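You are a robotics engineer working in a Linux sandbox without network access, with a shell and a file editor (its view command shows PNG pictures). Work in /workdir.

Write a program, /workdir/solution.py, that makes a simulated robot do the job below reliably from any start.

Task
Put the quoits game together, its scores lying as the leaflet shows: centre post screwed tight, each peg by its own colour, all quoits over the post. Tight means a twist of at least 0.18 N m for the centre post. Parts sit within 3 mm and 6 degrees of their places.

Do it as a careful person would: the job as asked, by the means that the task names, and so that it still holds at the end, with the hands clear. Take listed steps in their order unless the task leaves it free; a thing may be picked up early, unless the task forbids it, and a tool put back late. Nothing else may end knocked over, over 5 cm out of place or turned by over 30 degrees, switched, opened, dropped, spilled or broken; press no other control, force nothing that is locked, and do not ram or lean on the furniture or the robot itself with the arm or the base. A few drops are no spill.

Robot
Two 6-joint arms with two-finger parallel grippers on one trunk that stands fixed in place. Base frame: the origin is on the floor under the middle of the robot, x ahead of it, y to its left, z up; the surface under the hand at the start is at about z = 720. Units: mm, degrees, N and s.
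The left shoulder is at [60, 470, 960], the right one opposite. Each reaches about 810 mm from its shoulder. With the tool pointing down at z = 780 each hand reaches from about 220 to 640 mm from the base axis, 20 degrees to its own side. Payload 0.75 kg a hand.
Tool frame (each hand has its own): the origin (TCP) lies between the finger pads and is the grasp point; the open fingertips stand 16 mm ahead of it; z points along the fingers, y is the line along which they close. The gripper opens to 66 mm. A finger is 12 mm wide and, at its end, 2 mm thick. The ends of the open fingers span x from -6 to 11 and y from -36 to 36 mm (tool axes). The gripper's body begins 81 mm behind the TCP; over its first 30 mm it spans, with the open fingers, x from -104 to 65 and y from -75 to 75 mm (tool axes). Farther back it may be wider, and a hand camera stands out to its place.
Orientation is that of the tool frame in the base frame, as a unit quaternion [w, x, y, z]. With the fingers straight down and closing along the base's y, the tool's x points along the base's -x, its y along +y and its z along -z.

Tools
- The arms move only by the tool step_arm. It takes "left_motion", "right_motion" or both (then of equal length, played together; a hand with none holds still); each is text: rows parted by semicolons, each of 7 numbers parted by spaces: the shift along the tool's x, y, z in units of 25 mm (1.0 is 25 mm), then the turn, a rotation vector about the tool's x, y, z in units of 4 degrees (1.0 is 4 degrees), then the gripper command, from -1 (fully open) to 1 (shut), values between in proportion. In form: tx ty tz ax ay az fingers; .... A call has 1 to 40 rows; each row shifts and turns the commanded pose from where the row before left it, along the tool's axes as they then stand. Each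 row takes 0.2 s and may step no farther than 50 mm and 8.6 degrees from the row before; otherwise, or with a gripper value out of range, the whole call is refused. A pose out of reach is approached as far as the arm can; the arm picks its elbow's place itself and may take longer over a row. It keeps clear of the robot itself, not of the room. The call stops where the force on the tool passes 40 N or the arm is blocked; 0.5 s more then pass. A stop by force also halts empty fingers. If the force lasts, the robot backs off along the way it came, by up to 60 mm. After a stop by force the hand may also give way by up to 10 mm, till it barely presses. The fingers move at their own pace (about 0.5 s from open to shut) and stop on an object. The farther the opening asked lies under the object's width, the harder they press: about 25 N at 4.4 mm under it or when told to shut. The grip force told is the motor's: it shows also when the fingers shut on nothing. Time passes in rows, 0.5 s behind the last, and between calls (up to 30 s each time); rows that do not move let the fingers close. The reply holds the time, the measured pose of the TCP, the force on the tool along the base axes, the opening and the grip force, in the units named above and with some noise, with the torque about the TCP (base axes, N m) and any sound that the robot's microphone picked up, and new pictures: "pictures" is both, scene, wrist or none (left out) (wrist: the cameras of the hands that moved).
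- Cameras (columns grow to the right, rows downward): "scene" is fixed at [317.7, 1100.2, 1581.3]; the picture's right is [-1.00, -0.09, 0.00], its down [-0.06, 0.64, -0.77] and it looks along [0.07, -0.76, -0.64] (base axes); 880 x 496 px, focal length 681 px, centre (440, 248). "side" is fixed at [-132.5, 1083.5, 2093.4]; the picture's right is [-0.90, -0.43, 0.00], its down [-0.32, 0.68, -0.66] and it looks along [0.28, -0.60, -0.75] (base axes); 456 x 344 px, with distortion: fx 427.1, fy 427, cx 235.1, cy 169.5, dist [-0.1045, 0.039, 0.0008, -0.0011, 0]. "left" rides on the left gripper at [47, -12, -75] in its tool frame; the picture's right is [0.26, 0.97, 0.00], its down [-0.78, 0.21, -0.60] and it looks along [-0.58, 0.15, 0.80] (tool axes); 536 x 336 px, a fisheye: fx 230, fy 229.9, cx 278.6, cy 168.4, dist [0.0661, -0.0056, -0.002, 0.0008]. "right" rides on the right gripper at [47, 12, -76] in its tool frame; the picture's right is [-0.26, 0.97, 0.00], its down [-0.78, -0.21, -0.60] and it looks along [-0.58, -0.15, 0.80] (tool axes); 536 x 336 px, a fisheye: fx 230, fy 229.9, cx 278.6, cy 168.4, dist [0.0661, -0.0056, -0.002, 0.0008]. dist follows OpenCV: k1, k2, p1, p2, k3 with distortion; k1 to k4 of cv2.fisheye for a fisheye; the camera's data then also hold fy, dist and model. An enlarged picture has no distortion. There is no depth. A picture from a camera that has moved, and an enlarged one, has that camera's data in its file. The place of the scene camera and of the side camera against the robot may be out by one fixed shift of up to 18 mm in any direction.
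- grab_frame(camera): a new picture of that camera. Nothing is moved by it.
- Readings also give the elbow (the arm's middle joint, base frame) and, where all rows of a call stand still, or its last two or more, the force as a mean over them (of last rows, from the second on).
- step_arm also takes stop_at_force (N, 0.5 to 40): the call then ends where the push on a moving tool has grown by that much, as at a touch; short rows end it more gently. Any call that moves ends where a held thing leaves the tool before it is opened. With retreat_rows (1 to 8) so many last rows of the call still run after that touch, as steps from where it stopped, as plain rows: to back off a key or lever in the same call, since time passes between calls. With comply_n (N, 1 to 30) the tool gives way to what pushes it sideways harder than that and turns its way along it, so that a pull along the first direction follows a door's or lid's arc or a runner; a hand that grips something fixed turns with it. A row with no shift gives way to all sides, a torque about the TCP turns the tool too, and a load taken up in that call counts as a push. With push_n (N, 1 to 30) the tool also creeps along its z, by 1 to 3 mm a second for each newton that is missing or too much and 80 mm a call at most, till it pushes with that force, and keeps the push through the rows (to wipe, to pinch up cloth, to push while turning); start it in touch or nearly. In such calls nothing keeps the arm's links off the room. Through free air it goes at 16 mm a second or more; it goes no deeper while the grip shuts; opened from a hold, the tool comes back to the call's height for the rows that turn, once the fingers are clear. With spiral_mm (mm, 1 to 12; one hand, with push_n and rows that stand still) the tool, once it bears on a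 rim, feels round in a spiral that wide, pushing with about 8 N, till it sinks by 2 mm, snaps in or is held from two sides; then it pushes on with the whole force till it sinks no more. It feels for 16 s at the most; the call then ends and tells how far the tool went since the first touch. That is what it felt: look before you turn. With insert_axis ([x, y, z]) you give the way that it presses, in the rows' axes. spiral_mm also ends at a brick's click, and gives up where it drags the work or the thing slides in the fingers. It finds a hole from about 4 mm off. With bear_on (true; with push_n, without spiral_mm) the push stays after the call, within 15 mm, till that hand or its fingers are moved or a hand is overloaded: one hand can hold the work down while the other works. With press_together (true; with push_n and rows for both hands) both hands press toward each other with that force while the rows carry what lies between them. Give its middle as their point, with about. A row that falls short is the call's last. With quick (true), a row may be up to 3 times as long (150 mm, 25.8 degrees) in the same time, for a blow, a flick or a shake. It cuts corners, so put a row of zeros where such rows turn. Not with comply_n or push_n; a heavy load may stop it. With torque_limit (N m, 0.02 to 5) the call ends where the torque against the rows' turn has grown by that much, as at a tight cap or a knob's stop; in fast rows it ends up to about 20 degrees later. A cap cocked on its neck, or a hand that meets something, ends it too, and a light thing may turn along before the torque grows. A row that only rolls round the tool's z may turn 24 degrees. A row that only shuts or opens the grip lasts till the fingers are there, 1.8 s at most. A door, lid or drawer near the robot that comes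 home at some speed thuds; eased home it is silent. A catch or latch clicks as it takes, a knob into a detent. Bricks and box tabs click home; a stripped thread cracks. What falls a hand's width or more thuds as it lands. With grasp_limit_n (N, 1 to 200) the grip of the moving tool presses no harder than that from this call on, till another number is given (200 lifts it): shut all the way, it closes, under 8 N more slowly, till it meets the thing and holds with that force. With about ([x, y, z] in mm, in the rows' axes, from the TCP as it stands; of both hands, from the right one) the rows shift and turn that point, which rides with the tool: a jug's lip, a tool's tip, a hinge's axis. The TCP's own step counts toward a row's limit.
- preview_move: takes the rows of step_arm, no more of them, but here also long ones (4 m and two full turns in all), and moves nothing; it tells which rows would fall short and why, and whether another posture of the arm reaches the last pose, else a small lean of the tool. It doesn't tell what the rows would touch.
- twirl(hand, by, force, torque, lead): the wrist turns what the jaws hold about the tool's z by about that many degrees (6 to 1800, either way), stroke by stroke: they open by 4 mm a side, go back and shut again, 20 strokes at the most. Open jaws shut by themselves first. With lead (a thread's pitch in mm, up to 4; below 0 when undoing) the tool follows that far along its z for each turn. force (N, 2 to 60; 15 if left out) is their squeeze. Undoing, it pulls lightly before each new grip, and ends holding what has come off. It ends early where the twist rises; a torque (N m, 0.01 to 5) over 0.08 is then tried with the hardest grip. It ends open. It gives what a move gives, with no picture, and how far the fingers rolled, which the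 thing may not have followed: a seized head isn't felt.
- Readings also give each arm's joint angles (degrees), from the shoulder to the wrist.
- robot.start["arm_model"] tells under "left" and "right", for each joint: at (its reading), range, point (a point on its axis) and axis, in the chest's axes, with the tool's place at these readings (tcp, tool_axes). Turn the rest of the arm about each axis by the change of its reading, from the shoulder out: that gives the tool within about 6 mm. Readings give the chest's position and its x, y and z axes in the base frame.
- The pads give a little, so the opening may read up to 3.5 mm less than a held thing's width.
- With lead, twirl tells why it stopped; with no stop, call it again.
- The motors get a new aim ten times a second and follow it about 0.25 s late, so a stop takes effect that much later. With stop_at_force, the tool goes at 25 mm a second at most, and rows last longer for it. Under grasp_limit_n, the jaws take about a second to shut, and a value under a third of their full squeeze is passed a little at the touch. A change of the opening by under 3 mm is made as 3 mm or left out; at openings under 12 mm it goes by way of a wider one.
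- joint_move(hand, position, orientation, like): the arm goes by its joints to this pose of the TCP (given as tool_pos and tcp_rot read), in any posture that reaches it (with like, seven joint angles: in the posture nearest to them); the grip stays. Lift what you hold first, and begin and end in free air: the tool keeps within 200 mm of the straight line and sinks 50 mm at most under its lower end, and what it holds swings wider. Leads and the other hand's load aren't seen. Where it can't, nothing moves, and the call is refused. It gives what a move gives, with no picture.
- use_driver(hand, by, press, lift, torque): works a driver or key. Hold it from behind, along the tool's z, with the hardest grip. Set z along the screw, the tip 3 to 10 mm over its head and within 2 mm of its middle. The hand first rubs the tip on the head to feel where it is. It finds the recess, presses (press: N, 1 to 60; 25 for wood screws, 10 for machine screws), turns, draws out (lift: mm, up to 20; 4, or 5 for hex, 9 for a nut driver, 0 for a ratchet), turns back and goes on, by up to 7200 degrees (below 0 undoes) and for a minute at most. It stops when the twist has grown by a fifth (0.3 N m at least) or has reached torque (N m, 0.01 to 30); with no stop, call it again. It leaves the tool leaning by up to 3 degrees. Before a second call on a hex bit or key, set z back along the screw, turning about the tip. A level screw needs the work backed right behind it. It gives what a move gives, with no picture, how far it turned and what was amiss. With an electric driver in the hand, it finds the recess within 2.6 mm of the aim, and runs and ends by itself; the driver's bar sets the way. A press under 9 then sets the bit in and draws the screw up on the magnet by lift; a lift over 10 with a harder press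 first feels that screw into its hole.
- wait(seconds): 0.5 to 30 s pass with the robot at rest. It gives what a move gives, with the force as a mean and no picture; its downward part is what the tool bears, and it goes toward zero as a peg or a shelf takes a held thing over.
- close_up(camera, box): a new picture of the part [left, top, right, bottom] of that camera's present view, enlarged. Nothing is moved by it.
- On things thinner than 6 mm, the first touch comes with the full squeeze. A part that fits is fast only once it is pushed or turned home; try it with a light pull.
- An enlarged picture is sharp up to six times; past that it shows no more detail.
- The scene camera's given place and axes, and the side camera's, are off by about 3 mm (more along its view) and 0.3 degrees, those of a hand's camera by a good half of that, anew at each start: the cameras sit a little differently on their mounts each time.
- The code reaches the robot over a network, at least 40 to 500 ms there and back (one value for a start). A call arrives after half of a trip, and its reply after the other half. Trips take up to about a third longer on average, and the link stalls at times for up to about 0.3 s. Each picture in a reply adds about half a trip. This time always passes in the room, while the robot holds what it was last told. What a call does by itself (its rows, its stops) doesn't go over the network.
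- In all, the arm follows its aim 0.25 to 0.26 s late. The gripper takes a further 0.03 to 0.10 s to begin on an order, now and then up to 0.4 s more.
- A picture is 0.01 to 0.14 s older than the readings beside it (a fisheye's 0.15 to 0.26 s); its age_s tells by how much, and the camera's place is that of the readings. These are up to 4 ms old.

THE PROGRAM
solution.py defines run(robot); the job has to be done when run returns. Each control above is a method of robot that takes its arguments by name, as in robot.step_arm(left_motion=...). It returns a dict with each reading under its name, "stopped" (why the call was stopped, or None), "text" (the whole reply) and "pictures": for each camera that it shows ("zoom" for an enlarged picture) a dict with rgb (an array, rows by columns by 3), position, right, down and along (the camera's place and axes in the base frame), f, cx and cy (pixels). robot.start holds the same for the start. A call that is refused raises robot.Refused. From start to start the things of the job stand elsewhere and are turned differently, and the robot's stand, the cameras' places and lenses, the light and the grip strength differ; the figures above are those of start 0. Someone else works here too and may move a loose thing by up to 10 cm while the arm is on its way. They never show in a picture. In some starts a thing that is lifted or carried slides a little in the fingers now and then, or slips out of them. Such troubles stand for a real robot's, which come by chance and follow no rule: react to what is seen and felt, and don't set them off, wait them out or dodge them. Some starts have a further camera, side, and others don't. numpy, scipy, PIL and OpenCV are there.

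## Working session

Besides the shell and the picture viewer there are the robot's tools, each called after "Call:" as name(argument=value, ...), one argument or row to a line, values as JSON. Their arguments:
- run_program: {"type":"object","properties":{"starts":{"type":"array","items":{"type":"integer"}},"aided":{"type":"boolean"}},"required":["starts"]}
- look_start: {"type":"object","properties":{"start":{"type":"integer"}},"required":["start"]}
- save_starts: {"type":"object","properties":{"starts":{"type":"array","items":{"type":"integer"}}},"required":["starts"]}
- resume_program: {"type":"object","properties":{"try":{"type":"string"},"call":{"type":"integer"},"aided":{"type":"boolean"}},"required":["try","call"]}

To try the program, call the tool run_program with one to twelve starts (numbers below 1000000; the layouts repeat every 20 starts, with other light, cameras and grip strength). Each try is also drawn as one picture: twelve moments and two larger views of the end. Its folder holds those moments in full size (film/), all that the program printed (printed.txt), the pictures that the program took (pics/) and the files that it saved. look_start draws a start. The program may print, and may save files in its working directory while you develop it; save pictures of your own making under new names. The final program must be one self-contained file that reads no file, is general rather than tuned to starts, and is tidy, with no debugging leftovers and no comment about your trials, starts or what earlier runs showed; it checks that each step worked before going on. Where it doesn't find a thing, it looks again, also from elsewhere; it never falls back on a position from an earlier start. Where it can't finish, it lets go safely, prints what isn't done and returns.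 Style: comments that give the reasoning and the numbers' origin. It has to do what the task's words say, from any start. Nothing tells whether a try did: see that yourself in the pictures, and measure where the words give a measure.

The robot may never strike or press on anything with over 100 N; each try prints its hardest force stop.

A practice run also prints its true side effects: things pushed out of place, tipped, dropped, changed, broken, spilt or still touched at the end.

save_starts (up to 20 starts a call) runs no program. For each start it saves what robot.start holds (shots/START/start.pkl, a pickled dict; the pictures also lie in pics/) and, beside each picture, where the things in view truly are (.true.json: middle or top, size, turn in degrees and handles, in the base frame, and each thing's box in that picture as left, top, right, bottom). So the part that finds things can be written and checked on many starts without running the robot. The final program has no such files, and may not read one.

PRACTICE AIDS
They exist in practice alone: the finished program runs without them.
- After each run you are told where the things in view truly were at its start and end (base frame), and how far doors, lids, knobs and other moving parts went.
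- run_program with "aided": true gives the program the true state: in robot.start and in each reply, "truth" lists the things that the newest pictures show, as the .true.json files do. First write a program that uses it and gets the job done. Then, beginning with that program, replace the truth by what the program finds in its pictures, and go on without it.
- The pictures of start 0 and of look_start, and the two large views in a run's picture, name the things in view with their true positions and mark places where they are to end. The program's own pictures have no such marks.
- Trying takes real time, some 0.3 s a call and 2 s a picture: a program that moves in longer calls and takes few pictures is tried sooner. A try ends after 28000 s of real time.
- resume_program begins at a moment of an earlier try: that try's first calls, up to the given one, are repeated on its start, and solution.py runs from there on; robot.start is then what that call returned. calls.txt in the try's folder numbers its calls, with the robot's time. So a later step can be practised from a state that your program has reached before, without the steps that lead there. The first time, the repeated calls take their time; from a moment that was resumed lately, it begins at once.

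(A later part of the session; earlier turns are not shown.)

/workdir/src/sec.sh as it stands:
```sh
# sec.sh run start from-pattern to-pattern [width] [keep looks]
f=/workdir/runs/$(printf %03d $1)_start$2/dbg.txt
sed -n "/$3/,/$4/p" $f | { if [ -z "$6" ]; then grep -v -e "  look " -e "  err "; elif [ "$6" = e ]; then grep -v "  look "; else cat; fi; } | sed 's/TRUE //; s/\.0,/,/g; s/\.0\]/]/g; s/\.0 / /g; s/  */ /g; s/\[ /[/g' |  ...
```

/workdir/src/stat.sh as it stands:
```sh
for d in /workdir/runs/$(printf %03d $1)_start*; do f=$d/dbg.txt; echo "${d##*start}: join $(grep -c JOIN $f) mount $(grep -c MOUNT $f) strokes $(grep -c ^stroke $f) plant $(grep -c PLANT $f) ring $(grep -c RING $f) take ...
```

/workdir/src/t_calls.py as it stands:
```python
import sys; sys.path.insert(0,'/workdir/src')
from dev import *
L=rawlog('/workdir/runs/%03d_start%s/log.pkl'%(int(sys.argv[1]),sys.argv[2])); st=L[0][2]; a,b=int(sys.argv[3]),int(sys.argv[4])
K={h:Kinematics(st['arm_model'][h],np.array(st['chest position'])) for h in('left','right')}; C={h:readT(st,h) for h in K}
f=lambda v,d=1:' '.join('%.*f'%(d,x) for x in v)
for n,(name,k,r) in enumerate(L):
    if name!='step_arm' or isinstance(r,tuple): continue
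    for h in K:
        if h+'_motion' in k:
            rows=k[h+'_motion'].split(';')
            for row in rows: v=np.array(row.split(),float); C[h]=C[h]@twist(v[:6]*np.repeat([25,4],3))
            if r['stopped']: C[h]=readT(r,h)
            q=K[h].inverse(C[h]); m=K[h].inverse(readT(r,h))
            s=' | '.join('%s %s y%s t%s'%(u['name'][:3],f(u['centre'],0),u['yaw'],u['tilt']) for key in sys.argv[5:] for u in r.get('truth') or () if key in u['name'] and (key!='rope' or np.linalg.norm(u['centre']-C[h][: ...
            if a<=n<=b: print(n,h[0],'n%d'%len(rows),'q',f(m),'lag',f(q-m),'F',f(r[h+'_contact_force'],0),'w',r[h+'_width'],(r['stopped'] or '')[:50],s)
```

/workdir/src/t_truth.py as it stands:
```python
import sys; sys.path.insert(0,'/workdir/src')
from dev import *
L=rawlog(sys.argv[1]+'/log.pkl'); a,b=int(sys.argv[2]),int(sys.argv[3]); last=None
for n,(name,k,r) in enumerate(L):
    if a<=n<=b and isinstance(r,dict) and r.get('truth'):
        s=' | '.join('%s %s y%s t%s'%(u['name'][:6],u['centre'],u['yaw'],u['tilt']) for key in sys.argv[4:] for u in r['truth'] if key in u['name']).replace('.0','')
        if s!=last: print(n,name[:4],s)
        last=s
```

Call:
run_program(
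  starts=[9,10,11,12,13,14,15,16,17,18,19,3],
  aided=true,
)

```text
start 9: the program ran to its end; ended at 1383 s after 551 calls; force stops 0; side effects: none; picture: runs/027_start9/film.png
truly, at the start (base frame, mm): lower cross bar middle [426.0, -50.0, 739.0], turned -57.0 degrees; upper cross bar middle [602.0, -104.0, 732.0], turned -89.0 degrees; red quoit peg middle [587.0, 251.0, 772.0], turned -96.0 degrees; blue quoit peg middle [597.0, 354.0, 772.0], turned -96.0 degrees; green quoit peg middle [582.0, 199.0, 772.0], turned -96.0 degrees; yellow quoit peg middle [592.0, 302.0, 772.0], turned -96.0 degrees; rope quoit middle [360.0, -385.0, 727.0], turned 141.0 degrees; rope quoit middle [379.0, -243.0, 727.0], turned -81.0 degrees; rope quoit middle [570.0, -350.0, 727.0], turned 105.0 degrees; centre post middle [454.0, 154.0, 733.0], turned -36.0 degrees; ant moat middle [551.0, 913.0, 731.0], turned -96.0 degrees
truly, at the end (base frame, mm): lower cross bar middle [405.0, 251.0, 739.0], turned 45.0 degrees; upper cross bar middle [405.0, 251.0, 732.0], turned 135.0 degrees; red quoit peg middle [321.0, 168.0, 771.0], turned -53.0 degrees; blue quoit peg middle [489.0, 334.0, 770.0], turned -24.0 degrees; green quoit peg middle [322.0, 334.0, 770.0], turned 27.0 degrees; yellow quoit peg middle [488.0, 168.0, 770.0], turned -110.0 degrees; rope quoit middle [407.0, 253.0, 751.0], turned 125.0 degrees; rope quoit middle [407.0, 253.0, 765.0], turned -7.0 degrees; rope quoit middle [405.0, 253.0, 779.0], turned -165.0 degrees; centre post middle [405.0, 251.0, 795.0], turned 141.0 degrees
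quoit 3: the quoit 3 is not where it was
The game is put together.
The post took a twist of about 0.26 N m.

start 10: the program ran to its end; ended at 1068 s after 495 calls; force stops 0; side effects: none; picture: runs/027_start10/film.png
truly, at the start (base frame, mm): lower cross bar middle [337.0, 77.0, 739.0], turned 88.0 degrees; upper cross bar middle [553.0, -8.0, 732.0], turned -105.0 degrees; red quoit peg middle [537.0, 264.0, 772.0], turned -92.0 degrees; blue quoit peg middle [541.0, 368.0, 772.0], turned -92.0 degrees; green quoit peg middle [535.0, 212.0, 772.0], turned -92.0 degrees; yellow quoit peg middle [539.0, 316.0, 772.0], turned -92.0 degrees; rope quoit middle [377.0, -179.0, 727.0], turned -176.0 degrees; rope quoit middle [361.0, -329.0, 727.0], turned -59.0 degrees; rope quoit middle [523.0, -261.0, 727.0], turned 87.0 degrees; centre post middle [437.0, 181.0, 733.0], turned 144.0 degrees
truly, at the end (base frame, mm): lower cross bar middle [337.0, 119.0, 739.0], turned 133.0 degrees; upper cross bar middle [337.0, 119.0, 732.0], turned -136.0 degrees; red quoit peg middle [417.0, 34.0, 771.0], turned -51.0 degrees; blue quoit peg middle [256.0, 205.0, 770.0], turned -34.0 degrees; green quoit peg middle [252.0, 37.0, 770.0], turned -122.0 degrees; yellow quoit peg middle [424.0, 200.0, 770.0], turned -109.0 degrees; rope quoit middle [338.0, 119.0, 765.0], turned -87.0 degrees; rope quoit middle [338.0, 119.0, 751.0], turned -121.0 degrees; rope quoit middle [337.0, 119.0, 779.0], turned 55.0 degrees; centre post middle [337.0, 119.0, 795.0], turned 89.0 degrees
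red peg: the lower bar is not where it was
red peg: the lower bar is not where it was
blue peg: the lower bar is not where it was
The game is put together.
The post took a twist of about 0.40 N m.

start 11: the program ran to its end; ended at 1092 s after 563 calls; force stops 0; side effects: none; picture: runs/027_start11/film.png
truly, at the start (base frame, mm): lower cross bar middle [436.0, -31.0, 739.0], turned -93.0 degrees; upper cross bar middle [320.0, 60.0, 732.0], turned 106.0 degrees; red quoit peg middle [559.0, 231.0, 772.0], turned -97.0 degrees; blue quoit peg middle [572.0, 334.0, 772.0], turned -97.0 degrees; green quoit peg middle [553.0, 179.0, 772.0], turned -97.0 degrees; yellow quoit peg middle [565.0, 283.0, 772.0], turned -97.0 degrees; rope quoit middle [298.0, -301.0, 727.0], turned -98.0 degrees; rope quoit middle [441.0, -379.0, 727.0], turned -49.0 degrees; rope quoit middle [552.0, -96.0, 727.0], turned -15.0 degrees; centre post middle [352.0, 264.0, 733.0], turned -53.0 degrees
truly, at the end (base frame, mm): lower cross bar middle [355.0, 114.0, 739.0], turned 46.0 degrees; upper cross bar middle [355.0, 114.0, 732.0], turned 137.0 degrees; red quoit peg middle [274.0, 29.0, 770.0], turned -66.0 degrees; blue quoit peg middle [437.0, 199.0, 771.0], turned -38.0 degrees; green quoit peg middle [269.0, 194.0, 770.0], turned -122.0 degrees; yellow quoit peg middle [441.0, 34.0, 770.0], turned -98.0 degrees; rope quoit middle [354.0, 111.0, 751.0], turned 40.0 degrees; rope quoit middle [353.0, 113.0, 765.0], turned 88.0 degrees; rope quoit middle [355.0, 112.0, 779.0], turned -14.0 degrees; centre post middle [355.0, 114.0, 795.0], turned -63.0 degrees
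yellow peg: the lower bar is not where it was
The game is put together.
The post took a twist of about 0.26 N m.

start 12: the program ran to its end; ended at 1019 s after 511 calls; force stops 0; side effects: none; picture: runs/027_start12/film.png
truly, at the start (base frame, mm): lower cross bar middle [447.0, 28.0, 739.0], turned -84.0 degrees; upper cross bar middle [507.0, -174.0, 732.0], turned 5.0 degrees; red quoit peg middle [490.0, 323.0, 772.0], turned -85.0 degrees; blue quoit peg middle [482.0, 427.0, 772.0], turned -85.0 degrees; green quoit peg middle [494.0, 272.0, 772.0], turned -85.0 degrees; yellow quoit peg middle [486.0, 375.0, 772.0], turned -85.0 degrees; rope quoit middle [355.0, -401.0, 727.0], turned 86.0 degrees; rope quoit middle [506.0, -289.0, 727.0], turned -72.0 degrees; rope quoit middle [699.0, -355.0, 727.0], turned -119.0 degrees; centre post middle [340.0, 274.0, 733.0], turned 94.0 degrees
truly, at the end (base frame, mm): lower cross bar middle [347.0, 90.0, 739.0], turned -47.0 degrees; upper cross bar middle [347.0, 90.0, 732.0], turned 44.0 degrees; red quoit peg middle [266.0, 177.0, 770.0], turned -72.0 degrees; blue quoit peg middle [426.0, 5.0, 771.0], turned -81.0 degrees; green quoit peg middle [432.0, 171.0, 770.0], turned -88.0 degrees; yellow quoit peg middle [261.0, 10.0, 773.0], turned -133.0 degrees; rope quoit middle [346.0, 89.0, 751.0], turned -126.0 degrees; rope quoit middle [345.0, 92.0, 765.0], turned 32.0 degrees; rope quoit middle [347.0, 91.0, 779.0], turned -77.0 degrees; centre post middle [347.0, 90.0, 795.0], turned 114.0 degrees
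upper bar: the right arm stopped: stopped in row 7 (right hand): the held thing left the tool; the commanded pose is now the measured one
The game is put together.
The post took a twist of about 0.22 N m.

start 13: the program ran to its end; ended at 2216 s after 791 calls; force stops 0; side effects: qt blue is still touched; picture: runs/027_start13/film.png
truly, at the start (base frame, mm): lower cross bar middle [352.0, 237.0, 739.0], turned -11.0 degrees; upper cross bar middle [358.0, -66.0, 732.0], turned 3.0 degrees; red quoit peg middle [491.0, 404.0, 772.0], turned -91.0 degrees; blue quoit peg middle [492.0, 508.0, 772.0], turned -91.0 degrees; green quoit peg middle [490.0, 352.0, 772.0], turned -91.0 degrees; yellow quoit peg middle [492.0, 456.0, 772.0], turned -91.0 degrees; rope quoit middle [295.0, -252.0, 727.0], turned 0.0 degrees; rope quoit middle [417.0, -264.0, 727.0], turned -22.0 degrees; rope quoit middle [561.0, -226.0, 727.0], turned -95.0 degrees; centre post middle [334.0, 429.0, 733.0], turned -96.0 degrees; leaflet middle [644.0, 111.0, 853.0], turned -99.0 degrees
truly, at the end (base frame, mm): lower cross bar middle [445.0, 446.0, 761.0], turned 59.0 degrees; upper cross bar middle [446.0, 446.0, 754.0], turned 149.0 degrees; red quoit peg middle [379.0, 345.0, 782.0], turned 60.0 degrees; blue quoit peg middle [293.0, 537.0, 990.0], turned -21.0 degrees; green quoit peg middle [491.0, 352.0, 772.0], turned -91.0 degrees; yellow quoit peg middle [726.0, 506.0, 730.0], turned 10.0 degrees; rope quoit middle [295.0, -252.0, 727.0], turned 0.0 degrees; rope quoit middle [417.0, -264.0, 727.0], turned -22.0 degrees; rope quoit middle [561.0, -226.0, 727.0], turned -95.0 degrees; centre post middle [435.0, 446.0, 817.0], turned 29.0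 degrees
blue peg: the blue peg has shifted in the fingers
blue peg: the lower bar is not where it was
blue peg: the lower bar is not where it was
blue peg: the lower bar is not where it was
blue peg: the lower bar is not where it was
blue peg: the lower bar is not where it was
green peg: the rack is not where it was
green peg: the rack is not where it was
green peg: the rack is not where it was
green peg: the rack is not where it was
green peg: the rack is not where it was
green peg: the rack is not where it was
yellow peg: the rack is not where it was
yellow peg: the rack is not where it was
yellow peg: the rack is not where it was
yellow peg: the rack is not where it was
yellow peg: the rack is not where it was
yellow peg: the rack is not where it was
quoit 1: the rack is not where it was
quoit 1: the rack is not where it was
quoit 1: the rack is not where it was
quoit 1: the rack is not where it was
quoit 1: the rack is not where it was
quoit 1: the rack is not where it was
quoit 3: the rack is not where it was
quoit 3: the rack is not where it was
quoit 3: the rack is not where it was
quoit 3: the rack is not where it was
quoit 3: the rack is not where it was
quoit 3: the rack is not where it was
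quoit 2: the rack is not where it was
quoit 2: the rack is not where it was
quoit 2: the rack is not where it was
quoit 2: the rack is not where it was
quoit 2: the rack is not where it was
quoit 2: the rack is not where it was
blue peg: the lower bar is not where it was
blue peg: the lower bar is not where it was
blue peg: the lower bar is not where it was
blue peg: the lower bar is not where it was
blue peg: the lower bar is not where it was
blue peg: the lower bar is not where it was
green peg: the rack is not where it was
green peg: the rack is not where it was
green peg: the rack is not where it was
green peg: the rack is not where it was
green peg: the rack is not where it was
green peg: the rack is not where it was
yellow peg: the rack is not where it was
yellow peg: the rack is not where it was
yellow peg: the rack is not where it was
yellow peg: the rack is not where it was
yellow peg: the rack is not where it was
yellow peg: the rack is not where it was
Not in place: blue peg, green peg, yellow peg, quoit 1, quoit 2, quoit 3.
The post took a twist of about 0.27 N m.

start 14: the program ran to its end; ended at 903 s after 455 calls; force stops 0; side effects: none; picture: runs/027_start14/film.png
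truly, at the start (base frame, mm): lower cross bar middle [310.0, 72.0, 739.0], turned -132.0 degrees; upper cross bar middle [400.0, -109.0, 732.0], turned -177.0 degrees; red quoit peg middle [431.0, 327.0, 772.0], turned -90.0 degrees; blue quoit peg middle [432.0, 431.0, 772.0], turned -90.0 degrees; green quoit peg middle [431.0, 275.0, 772.0], turned -90.0 degrees; yellow quoit peg middle [431.0, 379.0, 772.0], turned -90.0 degrees; rope quoit middle [230.0, -339.0, 727.0], turned -148.0 degrees; rope quoit middle [360.0, -223.0, 727.0], turned 179.0 degrees; rope quoit middle [493.0, -222.0, 727.0], turned 160.0 degrees; centre post middle [273.0, 370.0, 733.0], turned 109.0 degrees; leaflet middle [597.0, 183.0, 853.0], turned -93.0 degrees
truly, at the end (base frame, mm): lower cross bar middle [349.0, 71.0, 739.0], turned 133.0 degrees; upper cross bar middle [349.0, 71.0, 732.0], turned -137.0 degrees; red quoit peg middle [429.0, -15.0, 770.0], turned -61.0 degrees; blue quoit peg middle [268.0, 157.0, 770.0], turned -154.0 degrees; green quoit peg middle [262.0, -10.0, 770.0], turned -119.0 degrees; yellow quoit peg middle [434.0, 152.0, 770.0], turned -123.0 degrees; rope quoit middle [350.0, 71.0, 751.0], turned 91.0 degrees; rope quoit middle [347.0, 70.0, 765.0], turned 117.0 degrees; rope quoit middle [349.0, 70.0, 779.0], turned -129.0 degrees; centre post middle [349.0, 71.0, 795.0], turned 59.0 degrees
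upper bar: the left arm stopped: stopped in row 28 (left hand): the held thing left the tool; the commanded pose is now the measured one
blue peg: the lower bar is not where it was
The game is put together.
The post took a twist of about 0.33 N m.

start 15: the program ran to its end; ended at 1131 s after 612 calls; force stops 0; side effects: qt green is still touched; picture: runs/027_start15/film.png
truly, at the start (base frame, mm): lower cross bar middle [546.0, -23.0, 739.0], turned 88.0 degrees; upper cross bar middle [459.0, -223.0, 732.0], turned -177.0 degrees; red quoit peg middle [510.0, 234.0, 772.0], turned -89.0 degrees; blue quoit peg middle [508.0, 338.0, 772.0], turned -89.0 degrees; green quoit peg middle [511.0, 182.0, 772.0], turned -89.0 degrees; yellow quoit peg middle [509.0, 286.0, 772.0], turned -89.0 degrees; rope quoit middle [325.0, -463.0, 727.0], turned 33.0 degrees; rope quoit middle [336.0, -326.0, 727.0], turned -77.0 degrees; rope quoit middle [489.0, -370.0, 727.0], turned 106.0 degrees; centre post middle [379.0, 99.0, 733.0], turned -138.0 degrees
truly, at the end (base frame, mm): lower cross bar middle [301.0, 21.0, 739.0], turned 142.0 degrees; upper cross bar middle [301.0, 21.0, 732.0], turned -128.0 degrees; red quoit peg middle [394.0, -52.0, 770.0], turned -50.0 degrees; blue quoit peg middle [209.0, 94.0, 771.0], turned -51.0 degrees; green quoit peg middle [303.0, -538.0, 987.0], turned -140.0 degrees; yellow quoit peg middle [375.0, 113.0, 770.0], turned -97.0 degrees; rope quoit middle [325.0, -463.0, 727.0], turned 33.0 degrees; rope quoit middle [336.0, -326.0, 727.0], turned -77.0 degrees; rope quoit middle [489.0, -370.0, 727.0], turned 106.0 degrees; centre post middle [301.0, 21.0, 795.0], turned 53.0 degrees
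green peg: the lower bar is not where it was
green peg: the lower bar is not where it was
green peg: the lower bar is not where it was
green peg: the lower bar is not where it was
green peg: the lower bar is not where it was
green peg: the lower bar is not where it was
quoit 3: no arm can move the green peg
quoit 3: no arm can move the green peg
quoit 3: no arm can move the green peg
quoit 3: no arm can move the green peg
quoit 3: no arm can move the green peg
quoit 3: no arm can move the green peg
quoit 1: no arm can move the green peg
quoit 1: no arm can move the green peg
quoit 1: no arm can move the green peg
quoit 1: no arm can move the green peg
quoit 1: no arm can move the green peg
quoit 1: no arm can move the green peg
quoit 2: no arm can move the green peg
quoit 2: no arm can move the green peg
quoit 2: no arm can move the green peg
quoit 2: no arm can move the green peg
quoit 2: no arm can move the green peg
quoit 2: no arm can move the green peg
green peg: the lower bar is not where it was
green peg: the lower bar is not where it was
green peg: the lower bar is not where it was
green peg: the lower bar is not where it was
green peg: the lower bar is not where it was
green peg: the lower bar is not where it was
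Not in place: green peg, quoit 1, quoit 2, quoit 3.
The post took a twist of about 0.28 N m.

start 16: the program ran to its end; ended at 1137 s after 575 calls; force stops 1, the hardest at 40 N; side effects: none; picture: runs/027_start16/film.png
truly, at the start (base frame, mm): lower cross bar middle [294.0, 91.0, 739.0], turned 102.0 degrees; upper cross bar middle [497.0, 146.0, 732.0], turned -142.0 degrees; red quoit peg middle [493.0, 359.0, 772.0], turned -84.0 degrees; blue quoit peg middle [483.0, 462.0, 772.0], turned -84.0 degrees; green quoit peg middle [499.0, 307.0, 772.0], turned -84.0 degrees; yellow quoit peg middle [488.0, 410.0, 772.0], turned -84.0 degrees; rope quoit middle [309.0, -131.0, 727.0], turned 8.0 degrees; rope quoit middle [509.0, -386.0, 727.0], turned 39.0 degrees; rope quoit middle [656.0, -200.0, 727.0], turned 93.0 degrees; centre post middle [403.0, 302.0, 733.0], turned 176.0 degrees
truly, at the end (base frame, mm): lower cross bar middle [343.0, 95.0, 739.0], turned 46.0 degrees; upper cross bar middle [343.0, 95.0, 732.0], turned 136.0 degrees; red quoit peg middle [261.0, 10.0, 770.0], turned -84.0 degrees; blue quoit peg middle [425.0, 179.0, 770.0], turned -55.0 degrees; green quoit peg middle [258.0, 177.0, 770.0], turned -128.0 degrees; yellow quoit peg middle [429.0, 13.0, 770.0], turned -70.0 degrees; rope quoit middle [344.0, 95.0, 751.0], turned -68.0 degrees; rope quoit middle [345.0, 95.0, 765.0], turned 160.0 degrees; rope quoit middle [343.0, 95.0, 779.0], turned 124.0 degrees; centre post middle [343.0, 95.0, 795.0], turned -80.0 degrees
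upper bar: the bars don't go together
quoit 3: the lower bar is not where it was
The game is put together.
The post took a twist of about 0.36 N m.

start 17: the program ran to its end; ended at 839 s after 422 calls; force stops 2, the hardest at 40 N; side effects: none; picture: runs/027_start17/film.png
truly, at the start (base frame, mm): lower cross bar middle [357.0, 94.0, 739.0], turned -123.0 degrees; upper cross bar middle [517.0, 183.0, 732.0], turned 101.0 degrees; red quoit peg middle [479.0, 434.0, 772.0], turned -84.0 degrees; blue quoit peg middle [469.0, 538.0, 772.0], turned -84.0 degrees; green quoit peg middle [484.0, 383.0, 772.0], turned -84.0 degrees; yellow quoit peg middle [474.0, 486.0, 772.0], turned -84.0 degrees; rope quoit middle [327.0, -257.0, 727.0], turned 20.0 degrees; rope quoit middle [500.0, -274.0, 727.0], turned -166.0 degrees; rope quoit middle [633.0, -174.0, 727.0], turned -62.0 degrees; centre post middle [291.0, 388.0, 733.0], turned -4.0 degrees; leaflet middle [717.0, 268.0, 853.0], turned -80.0 degrees
truly, at the end (base frame, mm): lower cross bar middle [355.0, 101.0, 739.0], turned -123.0 degrees; upper cross bar middle [355.0, 100.0, 732.0], turned -33.0 degrees; red quoit peg middle [420.0, 199.0, 770.0], turned -44.0 degrees; blue quoit peg middle [290.0, 2.0, 770.0], turned 127.0 degrees; green quoit peg middle [452.0, 37.0, 772.0], turned -175.0 degrees; yellow quoit peg middle [257.0, 164.0, 770.0], turned -145.0 degrees; rope quoit middle [355.0, 99.0, 751.0], turned -58.0 degrees; rope quoit middle [355.0, 101.0, 765.0], turned 161.0 degrees; rope quoit middle [356.0, 101.0, 779.0], turned -36.0 degrees; centre post middle [355.0, 101.0, 795.0], turned 86.0 degrees
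quoit 1: the quoit 1 is not where it was
quoit 1: the right arm stopped: stopped in row 1 (right hand): the force on the tool passed its limit at 40 N (the readings are from after the stop); the commanded pose is now the measured one
The game is put together.
The post took a twist of about 0.34 N m.

start 18: the program ran to its end; ended at 1009 s after 484 calls; force stops 0; side effects: none; picture: runs/027_start18/film.png
truly, at the start (base frame, mm): lower cross bar middle [449.0, 293.0, 739.0], turned -81.0 degrees; upper cross bar middle [575.0, -49.0, 732.0], turned 90.0 degrees; red quoit peg middle [539.0, 342.0, 772.0], turned -90.0 degrees; blue quoit peg middle [539.0, 446.0, 772.0], turned -90.0 degrees; green quoit peg middle [539.0, 290.0, 772.0], turned -90.0 degrees; yellow quoit peg middle [539.0, 394.0, 772.0], turned -90.0 degrees; rope quoit middle [391.0, -343.0, 727.0], turned 36.0 degrees; rope quoit middle [393.0, -40.0, 727.0], turned 94.0 degrees; rope quoit middle [658.0, -281.0, 727.0], turned -70.0 degrees; centre post middle [342.0, 284.0, 733.0], turned -57.0 degrees; leaflet middle [742.0, 113.0, 853.0], turned -92.0 degrees
truly, at the end (base frame, mm): lower cross bar middle [374.0, 103.0, 739.0], turned -49.0 degrees; upper cross bar middle [375.0, 103.0, 732.0], turned 41.0 degrees; red quoit peg middle [297.0, 192.0, 770.0], turned -3.0 degrees; blue quoit peg middle [450.0, 15.0, 772.0], turned -80.0 degrees; green quoit peg middle [464.0, 180.0, 770.0], turned -94.0 degrees; yellow quoit peg middle [285.0, 25.0, 770.0], turned -140.0 degrees; rope quoit middle [374.0, 103.0, 751.0], turned 167.0 degrees; rope quoit middle [375.0, 103.0, 765.0], turned 0.0 degrees; rope quoit middle [373.0, 100.0, 779.0],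 turned -45.0 degrees; centre post middle [374.0, 103.0, 795.0], turned 73.0 degrees
red peg: the lower bar is not where it was
quoit 2: the quoit 2 is not where it was
The game is put together.
The post took a twist of about 0.31 N m.

start 19: the program ran to its end; ended at 1149 s after 519 calls; force stops 0; side effects: none; picture: runs/027_start19/film.png
truly, at the start (base frame, mm): lower cross bar middle [334.0, 7.0, 739.0], turned 80.0 degrees; upper cross bar middle [566.0, -75.0, 732.0], turned 128.0 degrees; red quoit peg middle [534.0, 199.0, 772.0], turned -92.0 degrees; blue quoit peg middle [537.0, 303.0, 772.0], turned -92.0 degrees; green quoit peg middle [532.0, 147.0, 772.0], turned -92.0 degrees; yellow quoit peg middle [535.0, 251.0, 772.0], turned -92.0 degrees; rope quoit middle [307.0, -387.0, 727.0], turned 36.0 degrees; rope quoit middle [492.0, -312.0, 727.0], turned -134.0 degrees; rope quoit middle [687.0, -326.0, 727.0], turned 97.0 degrees; centre post middle [313.0, 253.0, 733.0], turned -51.0 degrees; leaflet middle [794.0, -54.0, 853.0], turned -93.0 degrees
truly, at the end (base frame, mm): lower cross bar middle [353.0, 67.0, 739.0], turned 131.0 degrees; upper cross bar middle [352.0, 67.0, 732.0], turned -139.0 degrees; red quoit peg middle [429.0, -21.0, 771.0], turned -53.0 degrees; blue quoit peg middle [275.0, 156.0, 770.0], turned -74.0 degrees; green quoit peg middle [263.0, -9.0, 771.0], turned -120.0 degrees; yellow quoit peg middle [440.0, 145.0, 770.0], turned -106.0 degrees; rope quoit middle [352.0, 67.0, 751.0], turned -149.0 degrees; rope quoit middle [353.0, 66.0, 765.0], turned -18.0 degrees; rope quoit middle [353.0, 64.0, 779.0], turned 138.0 degrees; centre post middle [353.0, 67.0, 795.0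], turned 68.0 degrees; ant moat middle [456.0, 858.0, 731.0], turned -92.0 degrees
upper bar: the left arm stopped: stopped in row 8 (left hand): the held thing left the tool; the commanded pose is now the measured one
upper bar: the left arm stopped: stopped in row 5 (left hand): the held thing left the tool; the commanded pose is now the measured one
upper bar: the upper bar has shifted in the fingers
upper bar: the lower bar is not where it was
The game is put together.
The post took a twist of about 0.21 N m.

start 3: the program ran to its end; ended at 3364 s after 1203 calls; force stops 0; side effects: qt blue is still touched; picture: runs/027_start3/film.png
truly, at the start (base frame, mm): lower cross bar middle [519.0, 17.0, 739.0], turned 9.0 degrees; upper cross bar middle [552.0, -201.0, 732.0], turned -2.0 degrees; red quoit peg middle [531.0, 310.0, 772.0], turned -89.0 degrees; blue quoit peg middle [529.0, 414.0, 772.0], turned -89.0 degrees; green quoit peg middle [532.0, 258.0, 772.0], turned -89.0 degrees; yellow quoit peg middle [530.0, 362.0, 772.0], turned -89.0 degrees; rope quoit middle [324.0, -359.0, 727.0], turned 163.0 degrees; rope quoit middle [504.0, -323.0, 727.0], turned 147.0 degrees; rope quoit middle [692.0, -387.0, 727.0], turned -97.0 degrees; centre post middle [384.0, 137.0, 733.0], turned 51.0 degrees
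truly, at the end (base frame, mm): lower cross bar middle [367.0, 44.0, 835.0], turned -129.0 degrees; upper cross bar middle [373.0, 39.0, 834.0], turned 51.0 degrees; red quoit peg middle [395.0, 127.0, 749.0], turned 54.0 degrees; blue quoit peg middle [304.0, 536.0, 985.0], turned -30.0 degrees; green quoit peg middle [533.0, 258.0, 772.0], turned -90.0 degrees; yellow quoit peg middle [531.0, 363.0, 772.0], turned -92.0 degrees; rope quoit middle [324.0, -359.0, 727.0], turned 163.0 degrees; rope quoit middle [504.0, -323.0, 727.0], turned 147.0 degrees; rope quoit middle [692.0, -387.0, 727.0], turned -97.0 degrees; centre post middle [324.0, 79.0, 835.0], turned -129.0 degrees
as
blue peg: the lower bar is not where it was
green peg: the rack is not where it was
green peg: the rack is not where it was
green peg: the rack is not where it was
green peg: the rack is not where it was
green peg: the blue peg has shifted in the fingers
green peg: the blue peg has shifted in the fingers
yellow peg: the blue peg has shifted in the fingers
yellow peg: the blue peg has shifted in the fingers
yellow peg: the blue peg has shifted in the fingers
yellow peg: the blue peg has shifted in the fingers
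yellow peg: the blue peg has shifted in the fingers
yellow peg: the blue peg has shifted in the fingers
quoit 2: the blue peg has shifted in the fingers
quoit 2: the blue peg has shifted in the fingers
quoit 2: the blue peg has shifted in the fingers
quoit 2: the blue peg has shifted in the fingers
quoit 2: the blue peg has shifted in the fingers
quoit 2: the blue peg has shifted in the fingers
quoit 1: the blue peg has shifted in the fingers
quoit 1: the blue peg has shifted in the fingers
quoit 1: the blue peg has shifted in the fingers
quoit 1: the blue peg has shifted in the fingers
quoit 1: the blue peg has shifted in the fingers
quoit 1: the blue peg has shifted in the fingers
quoit 3: the blue peg has shifted in the fingers
quoit 3: the blue peg has shifted in the fingers
quoit 3: the blue peg has shifted in the fingers
quoit 3: the blue peg has shifted in the fingers
quoit 3: the blue peg has shifted in the fingers
quoit 3: the blue peg has shifted in the fingers
blue peg: the lower bar is not where it was
blue peg: the lower bar is not where it was
blue peg: the lower bar is not where it was
blue peg: the lower bar is not where it was
blue peg: the lower bar is not where it was
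blue peg: the lower bar is not where it was
green peg: the blue peg has shifted in the fingers
green peg: the blue peg has shifted in the fingers
green peg: the blue peg has shifted in the fingers
green peg: the blue peg has shifted in the fingers
green peg: the blue peg has shifted in the fingers
green peg: the blue peg has shifted in the fingers
yellow peg: the blue peg has shifted in the fingers
yellow peg: the blue peg has shifted in the fingers
yellow peg: the blue peg has shifted in the fingers
yellow peg: the blue peg has shifted in the fingers
yellow peg: the blue peg has shifted in the fingers
yellow peg: the blue peg has shifted in the fingers
Not in place: blue peg, green peg, yellow peg, quoit 1, quoit 2, quoit 3.
The post took a twist of about 0.27 N m.
```

```bash
cd /workdir; bash src/stat.sh 27 | cut -c1-75; bash src/sec.sh 27 3 'STEP red' 'STEP green' 100 | grep -v -e TAKE -e closed -e 'in hand' | head -48
```

```text
10: join 1 mount 1 strokes 6 plant 7 ring 3 takes 13 errs 119 gates 1 steps
ENDS 102 1.0 97 0.72
END 495 1068.2
11: join 1 mount 1 strokes 6 plant 10 ring 3 takes 13 errs 148 gates 0 step
ENDS 100 1.0 97 0.75
END 563 1091.5
12: join 2 mount 1 strokes 6 plant 5 ring 3 takes 12 errs 139 gates 0 steps
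END 511 1019.3
13: join 1 mount 1 strokes 6 plant 41 ring 0 takes 6 errs 69 gates 0 steps 
END 791 2216.1
14: join 1 mount 1 strokes 6 plant 6 ring 3 takes 11 errs 102 gates 1 steps
END 455 902.6
15: join 1 mount 1 strokes 6 plant 4 ring 0 takes 10 errs 86 gates 1 steps 
END 612 1131.5
16: join 4 mount 1 strokes 6 plant 4 ring 4 takes 14 errs 161 gates 1 steps
ENDS 97 1.0 95 0.77
END 575 1137.0
17: join 1 mount 1 strokes 6 plant 4 ring 3 takes 12 errs 96 gates 0 steps 
ENDS 102 1.0 98 0.74
END 422 838.5
18: join 2 mount 1 strokes 6 plant 6 ring 3 takes 12 errs 118 gates 0 steps
END 484 1008.5
19: join 4 mount 1 strokes 6 plant 4 ring 3 takes 14 errs 124 gates 0 steps
ENDS 100 1.0 96 0.73
END 519 1149.1
3: join 1 mount 1 strokes 6 plant 49 ring 0 takes 10 errs 320 gates 1 steps
ENDS 98 1.0 97 0.88
END 1203 3363.8
9: join 1 mount 1 strokes 6 plant 4 ring 3 takes 17 errs 150 gates 2 steps 
END 551 1382.8
STEP red peg call 273 clock 573.6
PLANT 12
 press 4 [-1.55 -4.49 17.51 -0.88 -0.09 -0.37] [1, -1.5, 6.1]
 press 7 [-1.01 -2.57 17.43 -0.42 -0.26 -0.26] [-1.3, 0.3, 9.1]
 at [-1.53 0.22 19.1 2.58 1.37 -0.46] [-0.5, 2.4, 0.4] 18.4
PLANT -12
 press 4 [2.46 -5.23 17.5 -1.16 -0.26 0.74] [2.2, -0.4, 5.4]
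 press 7 [1.42 -2.62 17.26 -0.64 0.01 0.64] [1.4, 0.1, 7.1]
 at [2.28 -0.96 18.19 1.81 -1.11 0.55] [-1.2, 2.9, 0.4] 18.4
PLANT 0
 press 4 [1.34 -3.04 17.81 -0.41 -0.23 -0.2 ] [-0.3, -0.5, 8.5]
 press 7 [1.36 -3.18 17.81 -0.41 -0.23 -0.2 ] [0.7, -0.7, 9.6]
 at [1.7 -0.46 18.6 2.44 0.19 -0.41] [-0.6, 0.1, -0.6] 18.4
PLANT 12
 press 4 [-2.79 -4.93 18.23 -0.79 -0.31 -0.5 ] [-1.4, -1.4, 6.7]
 press 7 [-2.54 -4.78 18.27 -0.64 -0.38 -0.49] [0.6, -3.8, 10.9]
 at [-2.12 -0.33 19.9 4.19 -0.17 -0.98] [0.1, -0.4, 1.9] 18.4
PLANT -12
 press 4 [1.28 -6.11 17.15 -1.36 0.31 0.78] [2.9, -1, 5.5]
 press 7 [1.22 -3.98 16.87 -0.73 -0.02 0.39] [2, -1.2, 9]
 at [2.63 -2.15 18.88 2.8 -0.77 0.51] [1.2, -0.2, -0.8] 18.4
SETBACK the red peg doesn't go into its hole
STEP red peg call 350 clock 733.5
PLANT 12
 press 4 [1.94 1.18 11.18 0.61 0.02 0.71] [-1.7, 3.5, 5.9]
 press 7 [2.26 1.49 9.93 0.84 -0.05 0.82] [0.4, 2.1, 7]
 at [-0.12 0.61 10.11 1.08 -0.09 0.45] [0.6, -1.1, -1.4] 18.4
 press 10 [-0.03 0.97 7.59 1.27 -0.08 0.3 ] [2.8, 0.8, 8.5]
 press 13 [0.31 1.28 4.54 1.41 -0.13 0.25] [4.4, 0.7, 7.4]
 press 16 [0.33 2.78 0.12 1.9 -0.12 0.59] [5.2, -1.1, 9.8]
 at [-0.03 1.59 1.01 1.8 0.52 0.25] [0, 2.4, 0.1] 18.4
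seated red peg [0.02 -0.09 -0.64 1.04 -0.57 -180. ] 0
STEP blue peg call 372 clock 777.0
PLANT 12
 press 4 [2.84 0.5 11.51 0.02 -0.27 0.29] [-2.2, 2.4, 5.8]
 press 7 [2.49 1.2 11.04 0.19 -0.25 0.2 ] [-3.3, 4.3, 7.2]
 at [-0.9 1.16 13.6 -2.49 -1.81 -1.07] [-3.4, 2.7, 0.5] 18.4
 press 10 [-1. 1.75 10.36 0.45 -0.24 -0.79] [-2, 1.4, 10.3]
 press 13 [-1.41 2.15 8.26 0.71 0.15 -0.74] [-2.8, 3.5, 12.4]
 press 16 [-1.69 2.62 4.75 0.77 0.26 -0.76] [-0.1, -0.7, 14.9]
 at [-0.74 1.19 6.9 -2.52 -1.76 -0.95] [-5.4, 6.6, -1.4] 18.4
 press 16 [-1.05 1.66 1.62 0.76 0.11 -0.94] [0.1, -2.7, 14.5]
 press 20 [-1.18 1.78 -1.78 0.69 0.03 -0.96] [-0.3, -1.1, 17]
 press 24 [-1.9 3.07 -5.84 0.91 0.16 -1.09] [4.9, -7.2, 15.6]
 at [-0.43 0.74 3.97 -3.46 -2.76 -1.17] [-5.8, 7.8, 0.2] 18.4
PLANT -12
SETBACK the blue peg has shifted in the fingers
STEP blue peg call 410 clock 853.9
```

```bash
cd /workdir; python3 src/t_calls.py 27 3 393 410 'blue' 'lower' | cut -c1-170; bash src/sec.sh 27 13 'STEP blue' 'STEP green' 100 | grep -v -e TAKE -e closed -e 'in hand' | head -16;  bash src/sec.sh 27 15 'STEP red' 'STEP yellow' 100 | grep -v -e TAKE -e closed -e 'in hand' | head -30
```

```text
393 l n27 q 52.8 51.8 59.7 4.0 53.8 -0.9 lag 0.7 -0.7 0.3 -0.3 -0.1 -0.1 F 5 -6 2 w 18.7  blu 415 -12 783 y-84 t2 | low 346 82 739 y-54 t0
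394 l n4 q 52.9 51.8 59.9 3.8 53.6 -0.7 lag 0.4 0.3 0.1 -0.0 0.3 -0.3 F -2 2 6 w 18.7  blu 415 -12 783 y-84 t2 | low 346 82 739 y-54 t0
395 l n4 q 53.0 51.8 60.0 3.7 53.7 -0.7 lag 0.4 0.8 0.3 0.1 0.3 -0.2 F -3 4 7 w 18.7  blu 415 -11 782 y-84 t3 | low 346 82 739 y-54 t0
396 l n4 q 53.0 51.8 59.9 3.6 53.9 -0.7 lag 0.2 -0.3 -0.4 -0.3 0.1 -0.2 F -3 3 0 w 18.4  blu 415 -11 782 y-84 t3 | low 346 82 739 y-54 t0
398 l n4 q 53.0 51.9 60.0 3.5 53.6 -0.4 lag 0.1 1.4 -0.0 0.0 0.6 -0.5 F -2 1 10 w 18.4  blu 415 -11 781 y-84 t3 | low 346 82 739 y-54 t0
399 l n4 q 52.9 52.4 59.4 3.8 54.1 -0.6 lag 0.2 1.4 0.8 -0.2 0.2 -0.4 F -3 4 12 w 18.4  blu 415 -11 779 y-84 t3 | low 346 82 739 y-54 t0
400 l n4 q 52.9 52.7 59.5 3.9 53.8 -0.6 lag 0.2 1.7 0.9 -0.3 0.4 -0.3 F -0 -1 15 w 18.4  blu 414 -11 776 y-85 t5 | low 346 82 739 y-54 t0
401 l n4 q 53.0 52.7 59.4 3.7 54.2 -0.6 lag 0.2 -0.2 -0.3 -0.1 -0.1 -0.4 F -5 7 -1 w 18.4  blu 414 -11 777 y-85 t4 | low 346 82 739 y-54 t0
403 l n4 q 52.9 53.0 59.3 3.7 53.6 -0.6 lag 0.2 1.5 1.3 -0.2 0.2 -0.3 F 0 -3 14 w 18.4  blu 415 -11 774 y-85 t4 | low 346 82 739 y-54 t0
404 l n4 q 53.0 53.2 59.7 3.7 53.0 -0.6 lag 0.1 2.2 1.3 -0.2 0.8 -0.3 F -0 -1 17 w 18.7  blu 415 -11 773 y-86 t3 | low 346 82 739 y-54 t0
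405 l n4 q 53.0 53.5 59.8 3.7 52.8 -0.8 lag 0.1 2.4 1.4 -0.2 1.3 -0.2 F 5 -7 16 w 18.4  blu 415 -11 773 y-87 t3 | low 346 82 739 y-54 t0
406 l n4 q 53.0 53.7 59.3 3.4 53.6 -0.5 lag 0.2 -0.5 0.1 -0.1 -0.5 -0.5 F -6 8 0 w 18.4  blu 415 -11 773 y-87 t3 | low 346 83 739 y-54 t0
408 l n8 q 53.0 53.0 58.1 2.9 57.1 -0.4 lag 0.2 -2.3 -0.2 0.2 -0.3 -0.3 F 2 -1 -8 w 18.4  blu 414 -7 785 y-87 t2 | low 345 87 746 y-53 t3
409 l n10 q 57.4 52.2 45.1 -8.3 73.2 6.9 lag 0.3 -0.1 -1.2 -0.4 0.2 -0.3 F -7 12 -3 w 18.4  blu 411 -17 861 y-88 t19 | low 358 70 789 y-55 t22
STEP blue peg call 249 clock 536.6
PLANT 12
 press 4 [-0.68 -5.2 18.64 -0.54 -0.23 -0.34] [0.2, -2.5, 5]
 press 7 [-1.79 -2.96 18.55 -0.09 0.02 -0.44] [2.9, -4.5, 10.5]
 at [-1.8 -3.03 18.34 0.75 0.94 -0.42] [0.4, -0.2, 1.5] 18.5
PLANT -12
 press 4 [-2.1 -2.79 12.55 -0.33 0.03 0.08] [1.5, -2.9, 1.7]
 press 7 [-2.33 -2.14 11.94 -0.07 -0.02 -0.06] [-2.9, 2.6, 4.5]
 at [-0.28 0.78 12.09 0.2 0.3 1.07] [0.1, 0.3, -0.3] 18.5
 press 10 [-0.41 1.31 12.39 0.01 0.05 0.98] [0.2, 0.4, 8.2]
 press 13 [-0.44 1.51 10.46 0.35 -0.04 1. ] [-1.6, 3.1, 11.4]
 press 16 [-0.61 1.61 9.15 0.35 -0.06 0.94] [2.2, -3.1, 13.5]
 at [-0.16 1.1 7.94 1.11 0.44 0.62] [0.1, -0.4, 1.5] 18.5
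 press 16 [-0.69 1.45 8.53 0.12 -0.16 0.6 ] [3.2, -4.9, 13.6]
 press 20 [-1.53 2.77 6.02 0.45 0.16 0.69] [-1.6, 0.9, 16.8]
 press 24 [-1.23 2.61 5.22 0.4 0.06 0.59] [1.6, -2.9, 21.4]
STEP red peg call 230 clock 431.6
PLANT 12
 press 4 [-0.3 0.29 13.14 -0.11 -0.14 -0.39] [-0.5, 1.4, 6.4]
 press 7 [-0.28 0.48 12.38 0.02 0.07 -0.51] [-3.6, 6, 7.5]
 at [-1.31 1.03 12.63 0.22 0.64 -0.31] [2.4, -3.5, 0] 18.5
 press 10 [-1.05 0.73 11.29 0.05 0.04 -0.43] [-0.1, -0.6, 9.2]
 press 13 [-1.23 1.94 6.24 0.37 -0.05 -0.4 ] [3, -4.6, 9.8]
 press 16 [-1.24 2.94 2.83 0.63 -0.03 -0.39] [0.1, -0.1, 14]
 at [-1.44 0.94 3.24 -2.6 0.58 -0.43] [-1.7, 1.1, 2.1] 18.5
 press 16 [-0.74 1.94 0.65 0.38 -0.07 -0.37] [-1.5, 2, 15.4]
 press 20 [-0.71 1.81 0.17 0.22 -0.04 -0.35] [5, -7.6, 17.5]
 press 24 [-0.87 3.27 -4.16 0.64 -0.06 -0.34] [5, -9.8, 18]
 at [-1.18 1.97 1.37 0.04 0.33 -0.43] [4.5, -7.9, 2.7] 18.5
seated red peg [-0.48 -0.66 -1.53 -0.29 -0.56 -104.8 ] 0
STEP blue peg call 269 clock 496.1
PLANT 12
 press 4 [2.28 1.3 11.41 0.24 -0.14 -0.35] [-1.8, 3.9, 6.4]
 press 7 [2.05 1.24 10.52 0.34 -0.09 -0.35] [-0.5, 1.3, 8.5]
 at [-1.58 2.63 12.31 2.02 0.57 0.94] [-1.3, 2.3, -1] 18.7
 press 10 [-1.2 1.44 11.61 0.45 -0.07 1. ] [0.1, -0.5, 10.3]
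 press 13 [-0.89 1.63 10.08 0.51 -0.18 1. ] [-0.2, -0.7, 12.1]
 press 16 [-1.09 1.67 7.68 0.45 -0.12 1.02] [-0.6, -1, 13.6]
 at [-1.51 2.72 7.22 1.49 0.5 0.89] [0.7, 0, -1.3] 18.7
 press 16 [-0.94 1.64 4.54 0.5 -0.08 0.88] [1, -2, 14.4]
 press 20 [-0.87 2.39 -0.09 0.51 -0.14 0.9 ] [0.7, -0.9, 13.8]
 press 24 [-0.82 1.71 -1.69 0.51 -0.15 0.91] [0.2, -0.6, 18.6]
 at [-1.61 2.59 -0.22 1.11 0.45 0.9 ] [-0.3, 1.9, -1.1] 18.7
seated blue peg [-1.51 -0.41 -3.95 -0.18 0.12 -105.25] 0
STEP green peg call 305 clock 552.8
PLANT 12
```

```bash
cd /workdir; bash src/sec.sh 27 13 'STEP blue' 'STEP green' 100 | grep -v -e TAKE -e closed -e 'in hand' | sed -n 17,20p;  bash src/sec.sh 27 15 'STEP green' 'STEP yellow' 130 l | grep -v -e '^ err' | head -26; python3 src/t_truth.py runs/027_start15 290 335 lower green
```

```text
 at [0.33 0.33 3.95 -0.57 -0.56 0.61] [-0.8, 0.7, 2.8] 18.5
PLANT 0
SETBACK the blue peg has shifted in the fingers
STEP blue peg call 310 clock 676.3
STEP green peg call 305 clock 552.8
TAKE green peg left 0 [2.17 -1.25 50. -46.59 -173.87 -0. ] [32.59 50.24 64.43 -0.08 65.4 2.63]
 look 308l low:55/0.93 red:48/1.00 gre:66/1.00 yel:76/0.96 rac:54/1.00
 look 310l gre:88/0.99 yel:84/0.94 rac:137/0.99
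 look 312l gre:86/1.00 yel:85/0.95 rac:137/0.98
 look 314l gre:85/1.00 yel:52/0.96 rac:112/1.00
closed 18.5 24 None
 look 317l low:29/0.71 gre:39/0.97 yel:85/0.99 rac:138/0.99
in hand [-0.25 -0.02 -0.38 -0.41 -2.39 -0. ] 18.5
PLANT 12
 look 319l low:97/0.98 upp:106/0.97 red:38/1.00 gre:39/0.97 cen:98/0.94 q1:85/0.89
 look 321l low:60/0.92 upp:45/0.90 gre:39/0.97 cen:52/0.92
 look 324l low:60/0.94 upp:48/0.88 gre:39/1.00 cen:52/0.92
 press 4 [1.21 1.3 11.16 -0.02 -0.01 -0.22] [-0.7, 3.7, 6.1]
 press 7 [1.46 1.49 10.36 -0. -0.12 -0.21] [0, -1.7, 7.2]
 look 329l low:64/0.94 upp:84/0.88 gre:40/1.00 cen:53/1.00
 at [0.26 0.55 10.29 -0.57 0.06 -0.45] [-0.9, 3.4, -0.5] 18.5
 press 10 [-0.12 1.21 8.95 -0.07 -0.05 -0.35] [-0.9, 1.5, 9.9]
 press 13 [-0.13 1.14 6.97 -0.09 0.06 -0.34] [0.4, 0.9, 12.7]
 press 16 [-0.81 1.67 2.56 0.02 0.19 -0.32] [-0.9, 3.2, 14.2]
 look 334l low:58/1.00 upp:80/0.88 gre:39/1.00 cen:50/1.00
 at [0.24 0.84 2.44 -0.98 -0.65 0.05] [-0.4, 2.3, 1.7] 18.5
 look 337l low:83/0.96 upp:65/0.83 gre:71/0.96 cen:99/0.96 q1:87/0.90
seated green peg [-0.22 0.83 -0.21 0.91 -2.1 179.95] 0
STEP yellow peg call 337 clock 608.0
STEP green peg call 373 clock 668.7
290 step lower  [323, 67, 739] y134 t0 | green  [511, 182, 772] y-89 t0
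291 step lower  [323, 68, 739] y133 t0 | green  [511, 182, 772] y-89 t0
293 step lower  [322, 68, 739] y133 t0 | green  [511, 182, 772] y-89 t0
294 step lower  [323, 68, 739] y133 t0 | green  [511, 182, 772] y-89 t0
296 step lower  [322, 69, 739] y133 t0 | green  [511, 182, 772] y-89 t0
301 step lower  [321, 70, 739] y133 t0 | green  [511, 182, 772] y-89 t0
315 step lower  [321, 70, 739] y133 t0 | green  [510, 181, 772] y-88 t0
316 step lower  [321, 70, 739] y133 t0 | green  [508, 183, 811] y-87 t2
318 step lower  [321, 70, 739] y133 t0 | green  [248, -15, 862] y-133 t11
320 step lower  [321, 70, 739] y133 t0 | green  [240, -8, 795] y-134 t12
322 step lower  [321, 70, 739] y133 t0 | green  [240, -10, 796] y-133 t12
323 step lower  [321, 70, 739] y133 t0 | green  [240, -9, 796] y-133 t12
325 step lower  [321, 70, 739] y133 t0 | green  [236, -11, 783] y-134 t1
326 step lower  [321, 70, 739] y133 t0 | green  [236, -11, 783] y-134 t2
327 step lower  [321, 70, 739] y133 t0 | green  [236, -11, 782] y-134 t2
328 step lower  [321, 70, 739] y133 t0 | green  [235, -10, 782] y-134 t1
329 grab lower  [321, 71, 739] y133 t0 | green  [235, -10, 782] y-134 t1
330 step lower  [321, 71, 739] y133 t0 | green  [235, -9, 781] y-134 t1
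331 step lower  [321, 71, 739] y133 t0 | green  [235, -9, 779] y-134 t1
332 step lower  [321, 71, 739] y133 t0 | green  [234, -9, 774] y-134 t2
```

```bash
cd /workdir; cat > src/t_pegs.py <<'EOF'
# per peg insertion: force read at each press and the true height
import sys,re,glob
for d in sorted(glob.glob('/workdir/runs/%03d_start*'%int(sys.argv[1]))):
    out=[]
    for l in open(d+'/dbg.txt'):
        w=l.replace('[',' ').replace(']',' ').replace(',',' ').split()
        if not w: continue
        if w[0]=='STEP' and w[2]=='peg': out.append('\n  '+w[1][:3]); on=1
        elif w[0]=='STEP': on=0
        elif w[0]=='PLANT': out.append('|%s'%w[1])
        elif w[0]=='press' and '-f' in sys.argv: out.append('%.0f@%.0f'%(float(w[10]),float(w[4])))
        elif w[0]=='at' and on: out.append('(%.0f)'%float(w[3]))
        elif w[0]=='SETBACK' and on: out.append('!'+w[2][:3])
    print(d[-7:],' '.join(out)[:int(sys.argv[2])])
EOF
python3 src/t_pegs.py 27 330 -f | grep -A5 -e start9 -e start12 -e start16 -e start17 -e start19
```

```text
start12 
  red |12 6@11 7@10 (13) 10@9 10@7 10@4 (7) 9@2 16@-3 16@-4 (1) 
  blu |12 4@13 6@11 (11) 7@9 10@6 12@1 (1) 
  gre |12 4@17 6@17 (18) |-12 6@12 7@11 (12) 9@10 9@5 12@1 (1) 
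  yel |12 4@12 6@12 (12) 8@10 10@7 9@1 (2)
start13 
--
start16 
  red |12 5@11 6@11 (11) 7@10 8@6 14@3 (3) 14@2 17@1 20@0 (1) 
  blu |12 4@12 6@12 (13) 8@11 10@9 11@5 (5) 10@1 18@-0 21@-1 (0) 
  gre |12 4@13 6@13 (13) 8@12 9@11 12@9 (9) 11@7 12@4 18@1 (1) 
  yel |12 4@13 6@12 (12) 8@10 11@8 12@3 (4) 15@-0 19@-0 20@-0 (0)
start17 
  red |12 5@11 5@10 (10) 7@8 9@4 12@1 (1) 
  blu |12 4@13 8@12 (12) 9@11 14@10 14@6 (6) 14@3 20@0 22@-0 (1) 
  gre |12 4@12 6@10 (10) 6@8 8@4 14@3 (2) 
  yel |12 6@13 6@12 (12) 7@9 7@6 7@2 (1)
start18 
--
start19 
  red |12 6@13 8@9 (11) 9@9 10@5 15@-0 (1) 
  blu |12 6@12 6@11 (12) 8@10 11@9 10@5 (8) 10@3 15@-1 13@-4 (1) 
  gre |12 5@13 6@12 (13) 9@11 11@9 12@6 (6) 12@2 14@-2 15@-6 (2) 
  yel |12 5@11 6@11 (12) 8@10 8@6 10@-2 (-0)
_start3 
--
_start9 
  red |12 3@13 5@11 (11) 6@9 6@4 14@1 (1) 
  blu |12 4@10 6@9 (9) 8@6 7@0 15@-1 (0) 
  gre |12 5@12 8@10 (11) 6@9 8@5 9@1 (2) 
  yel |12 5@12 7@10 (9) 8@7 9@2 16@0 (-0)
```

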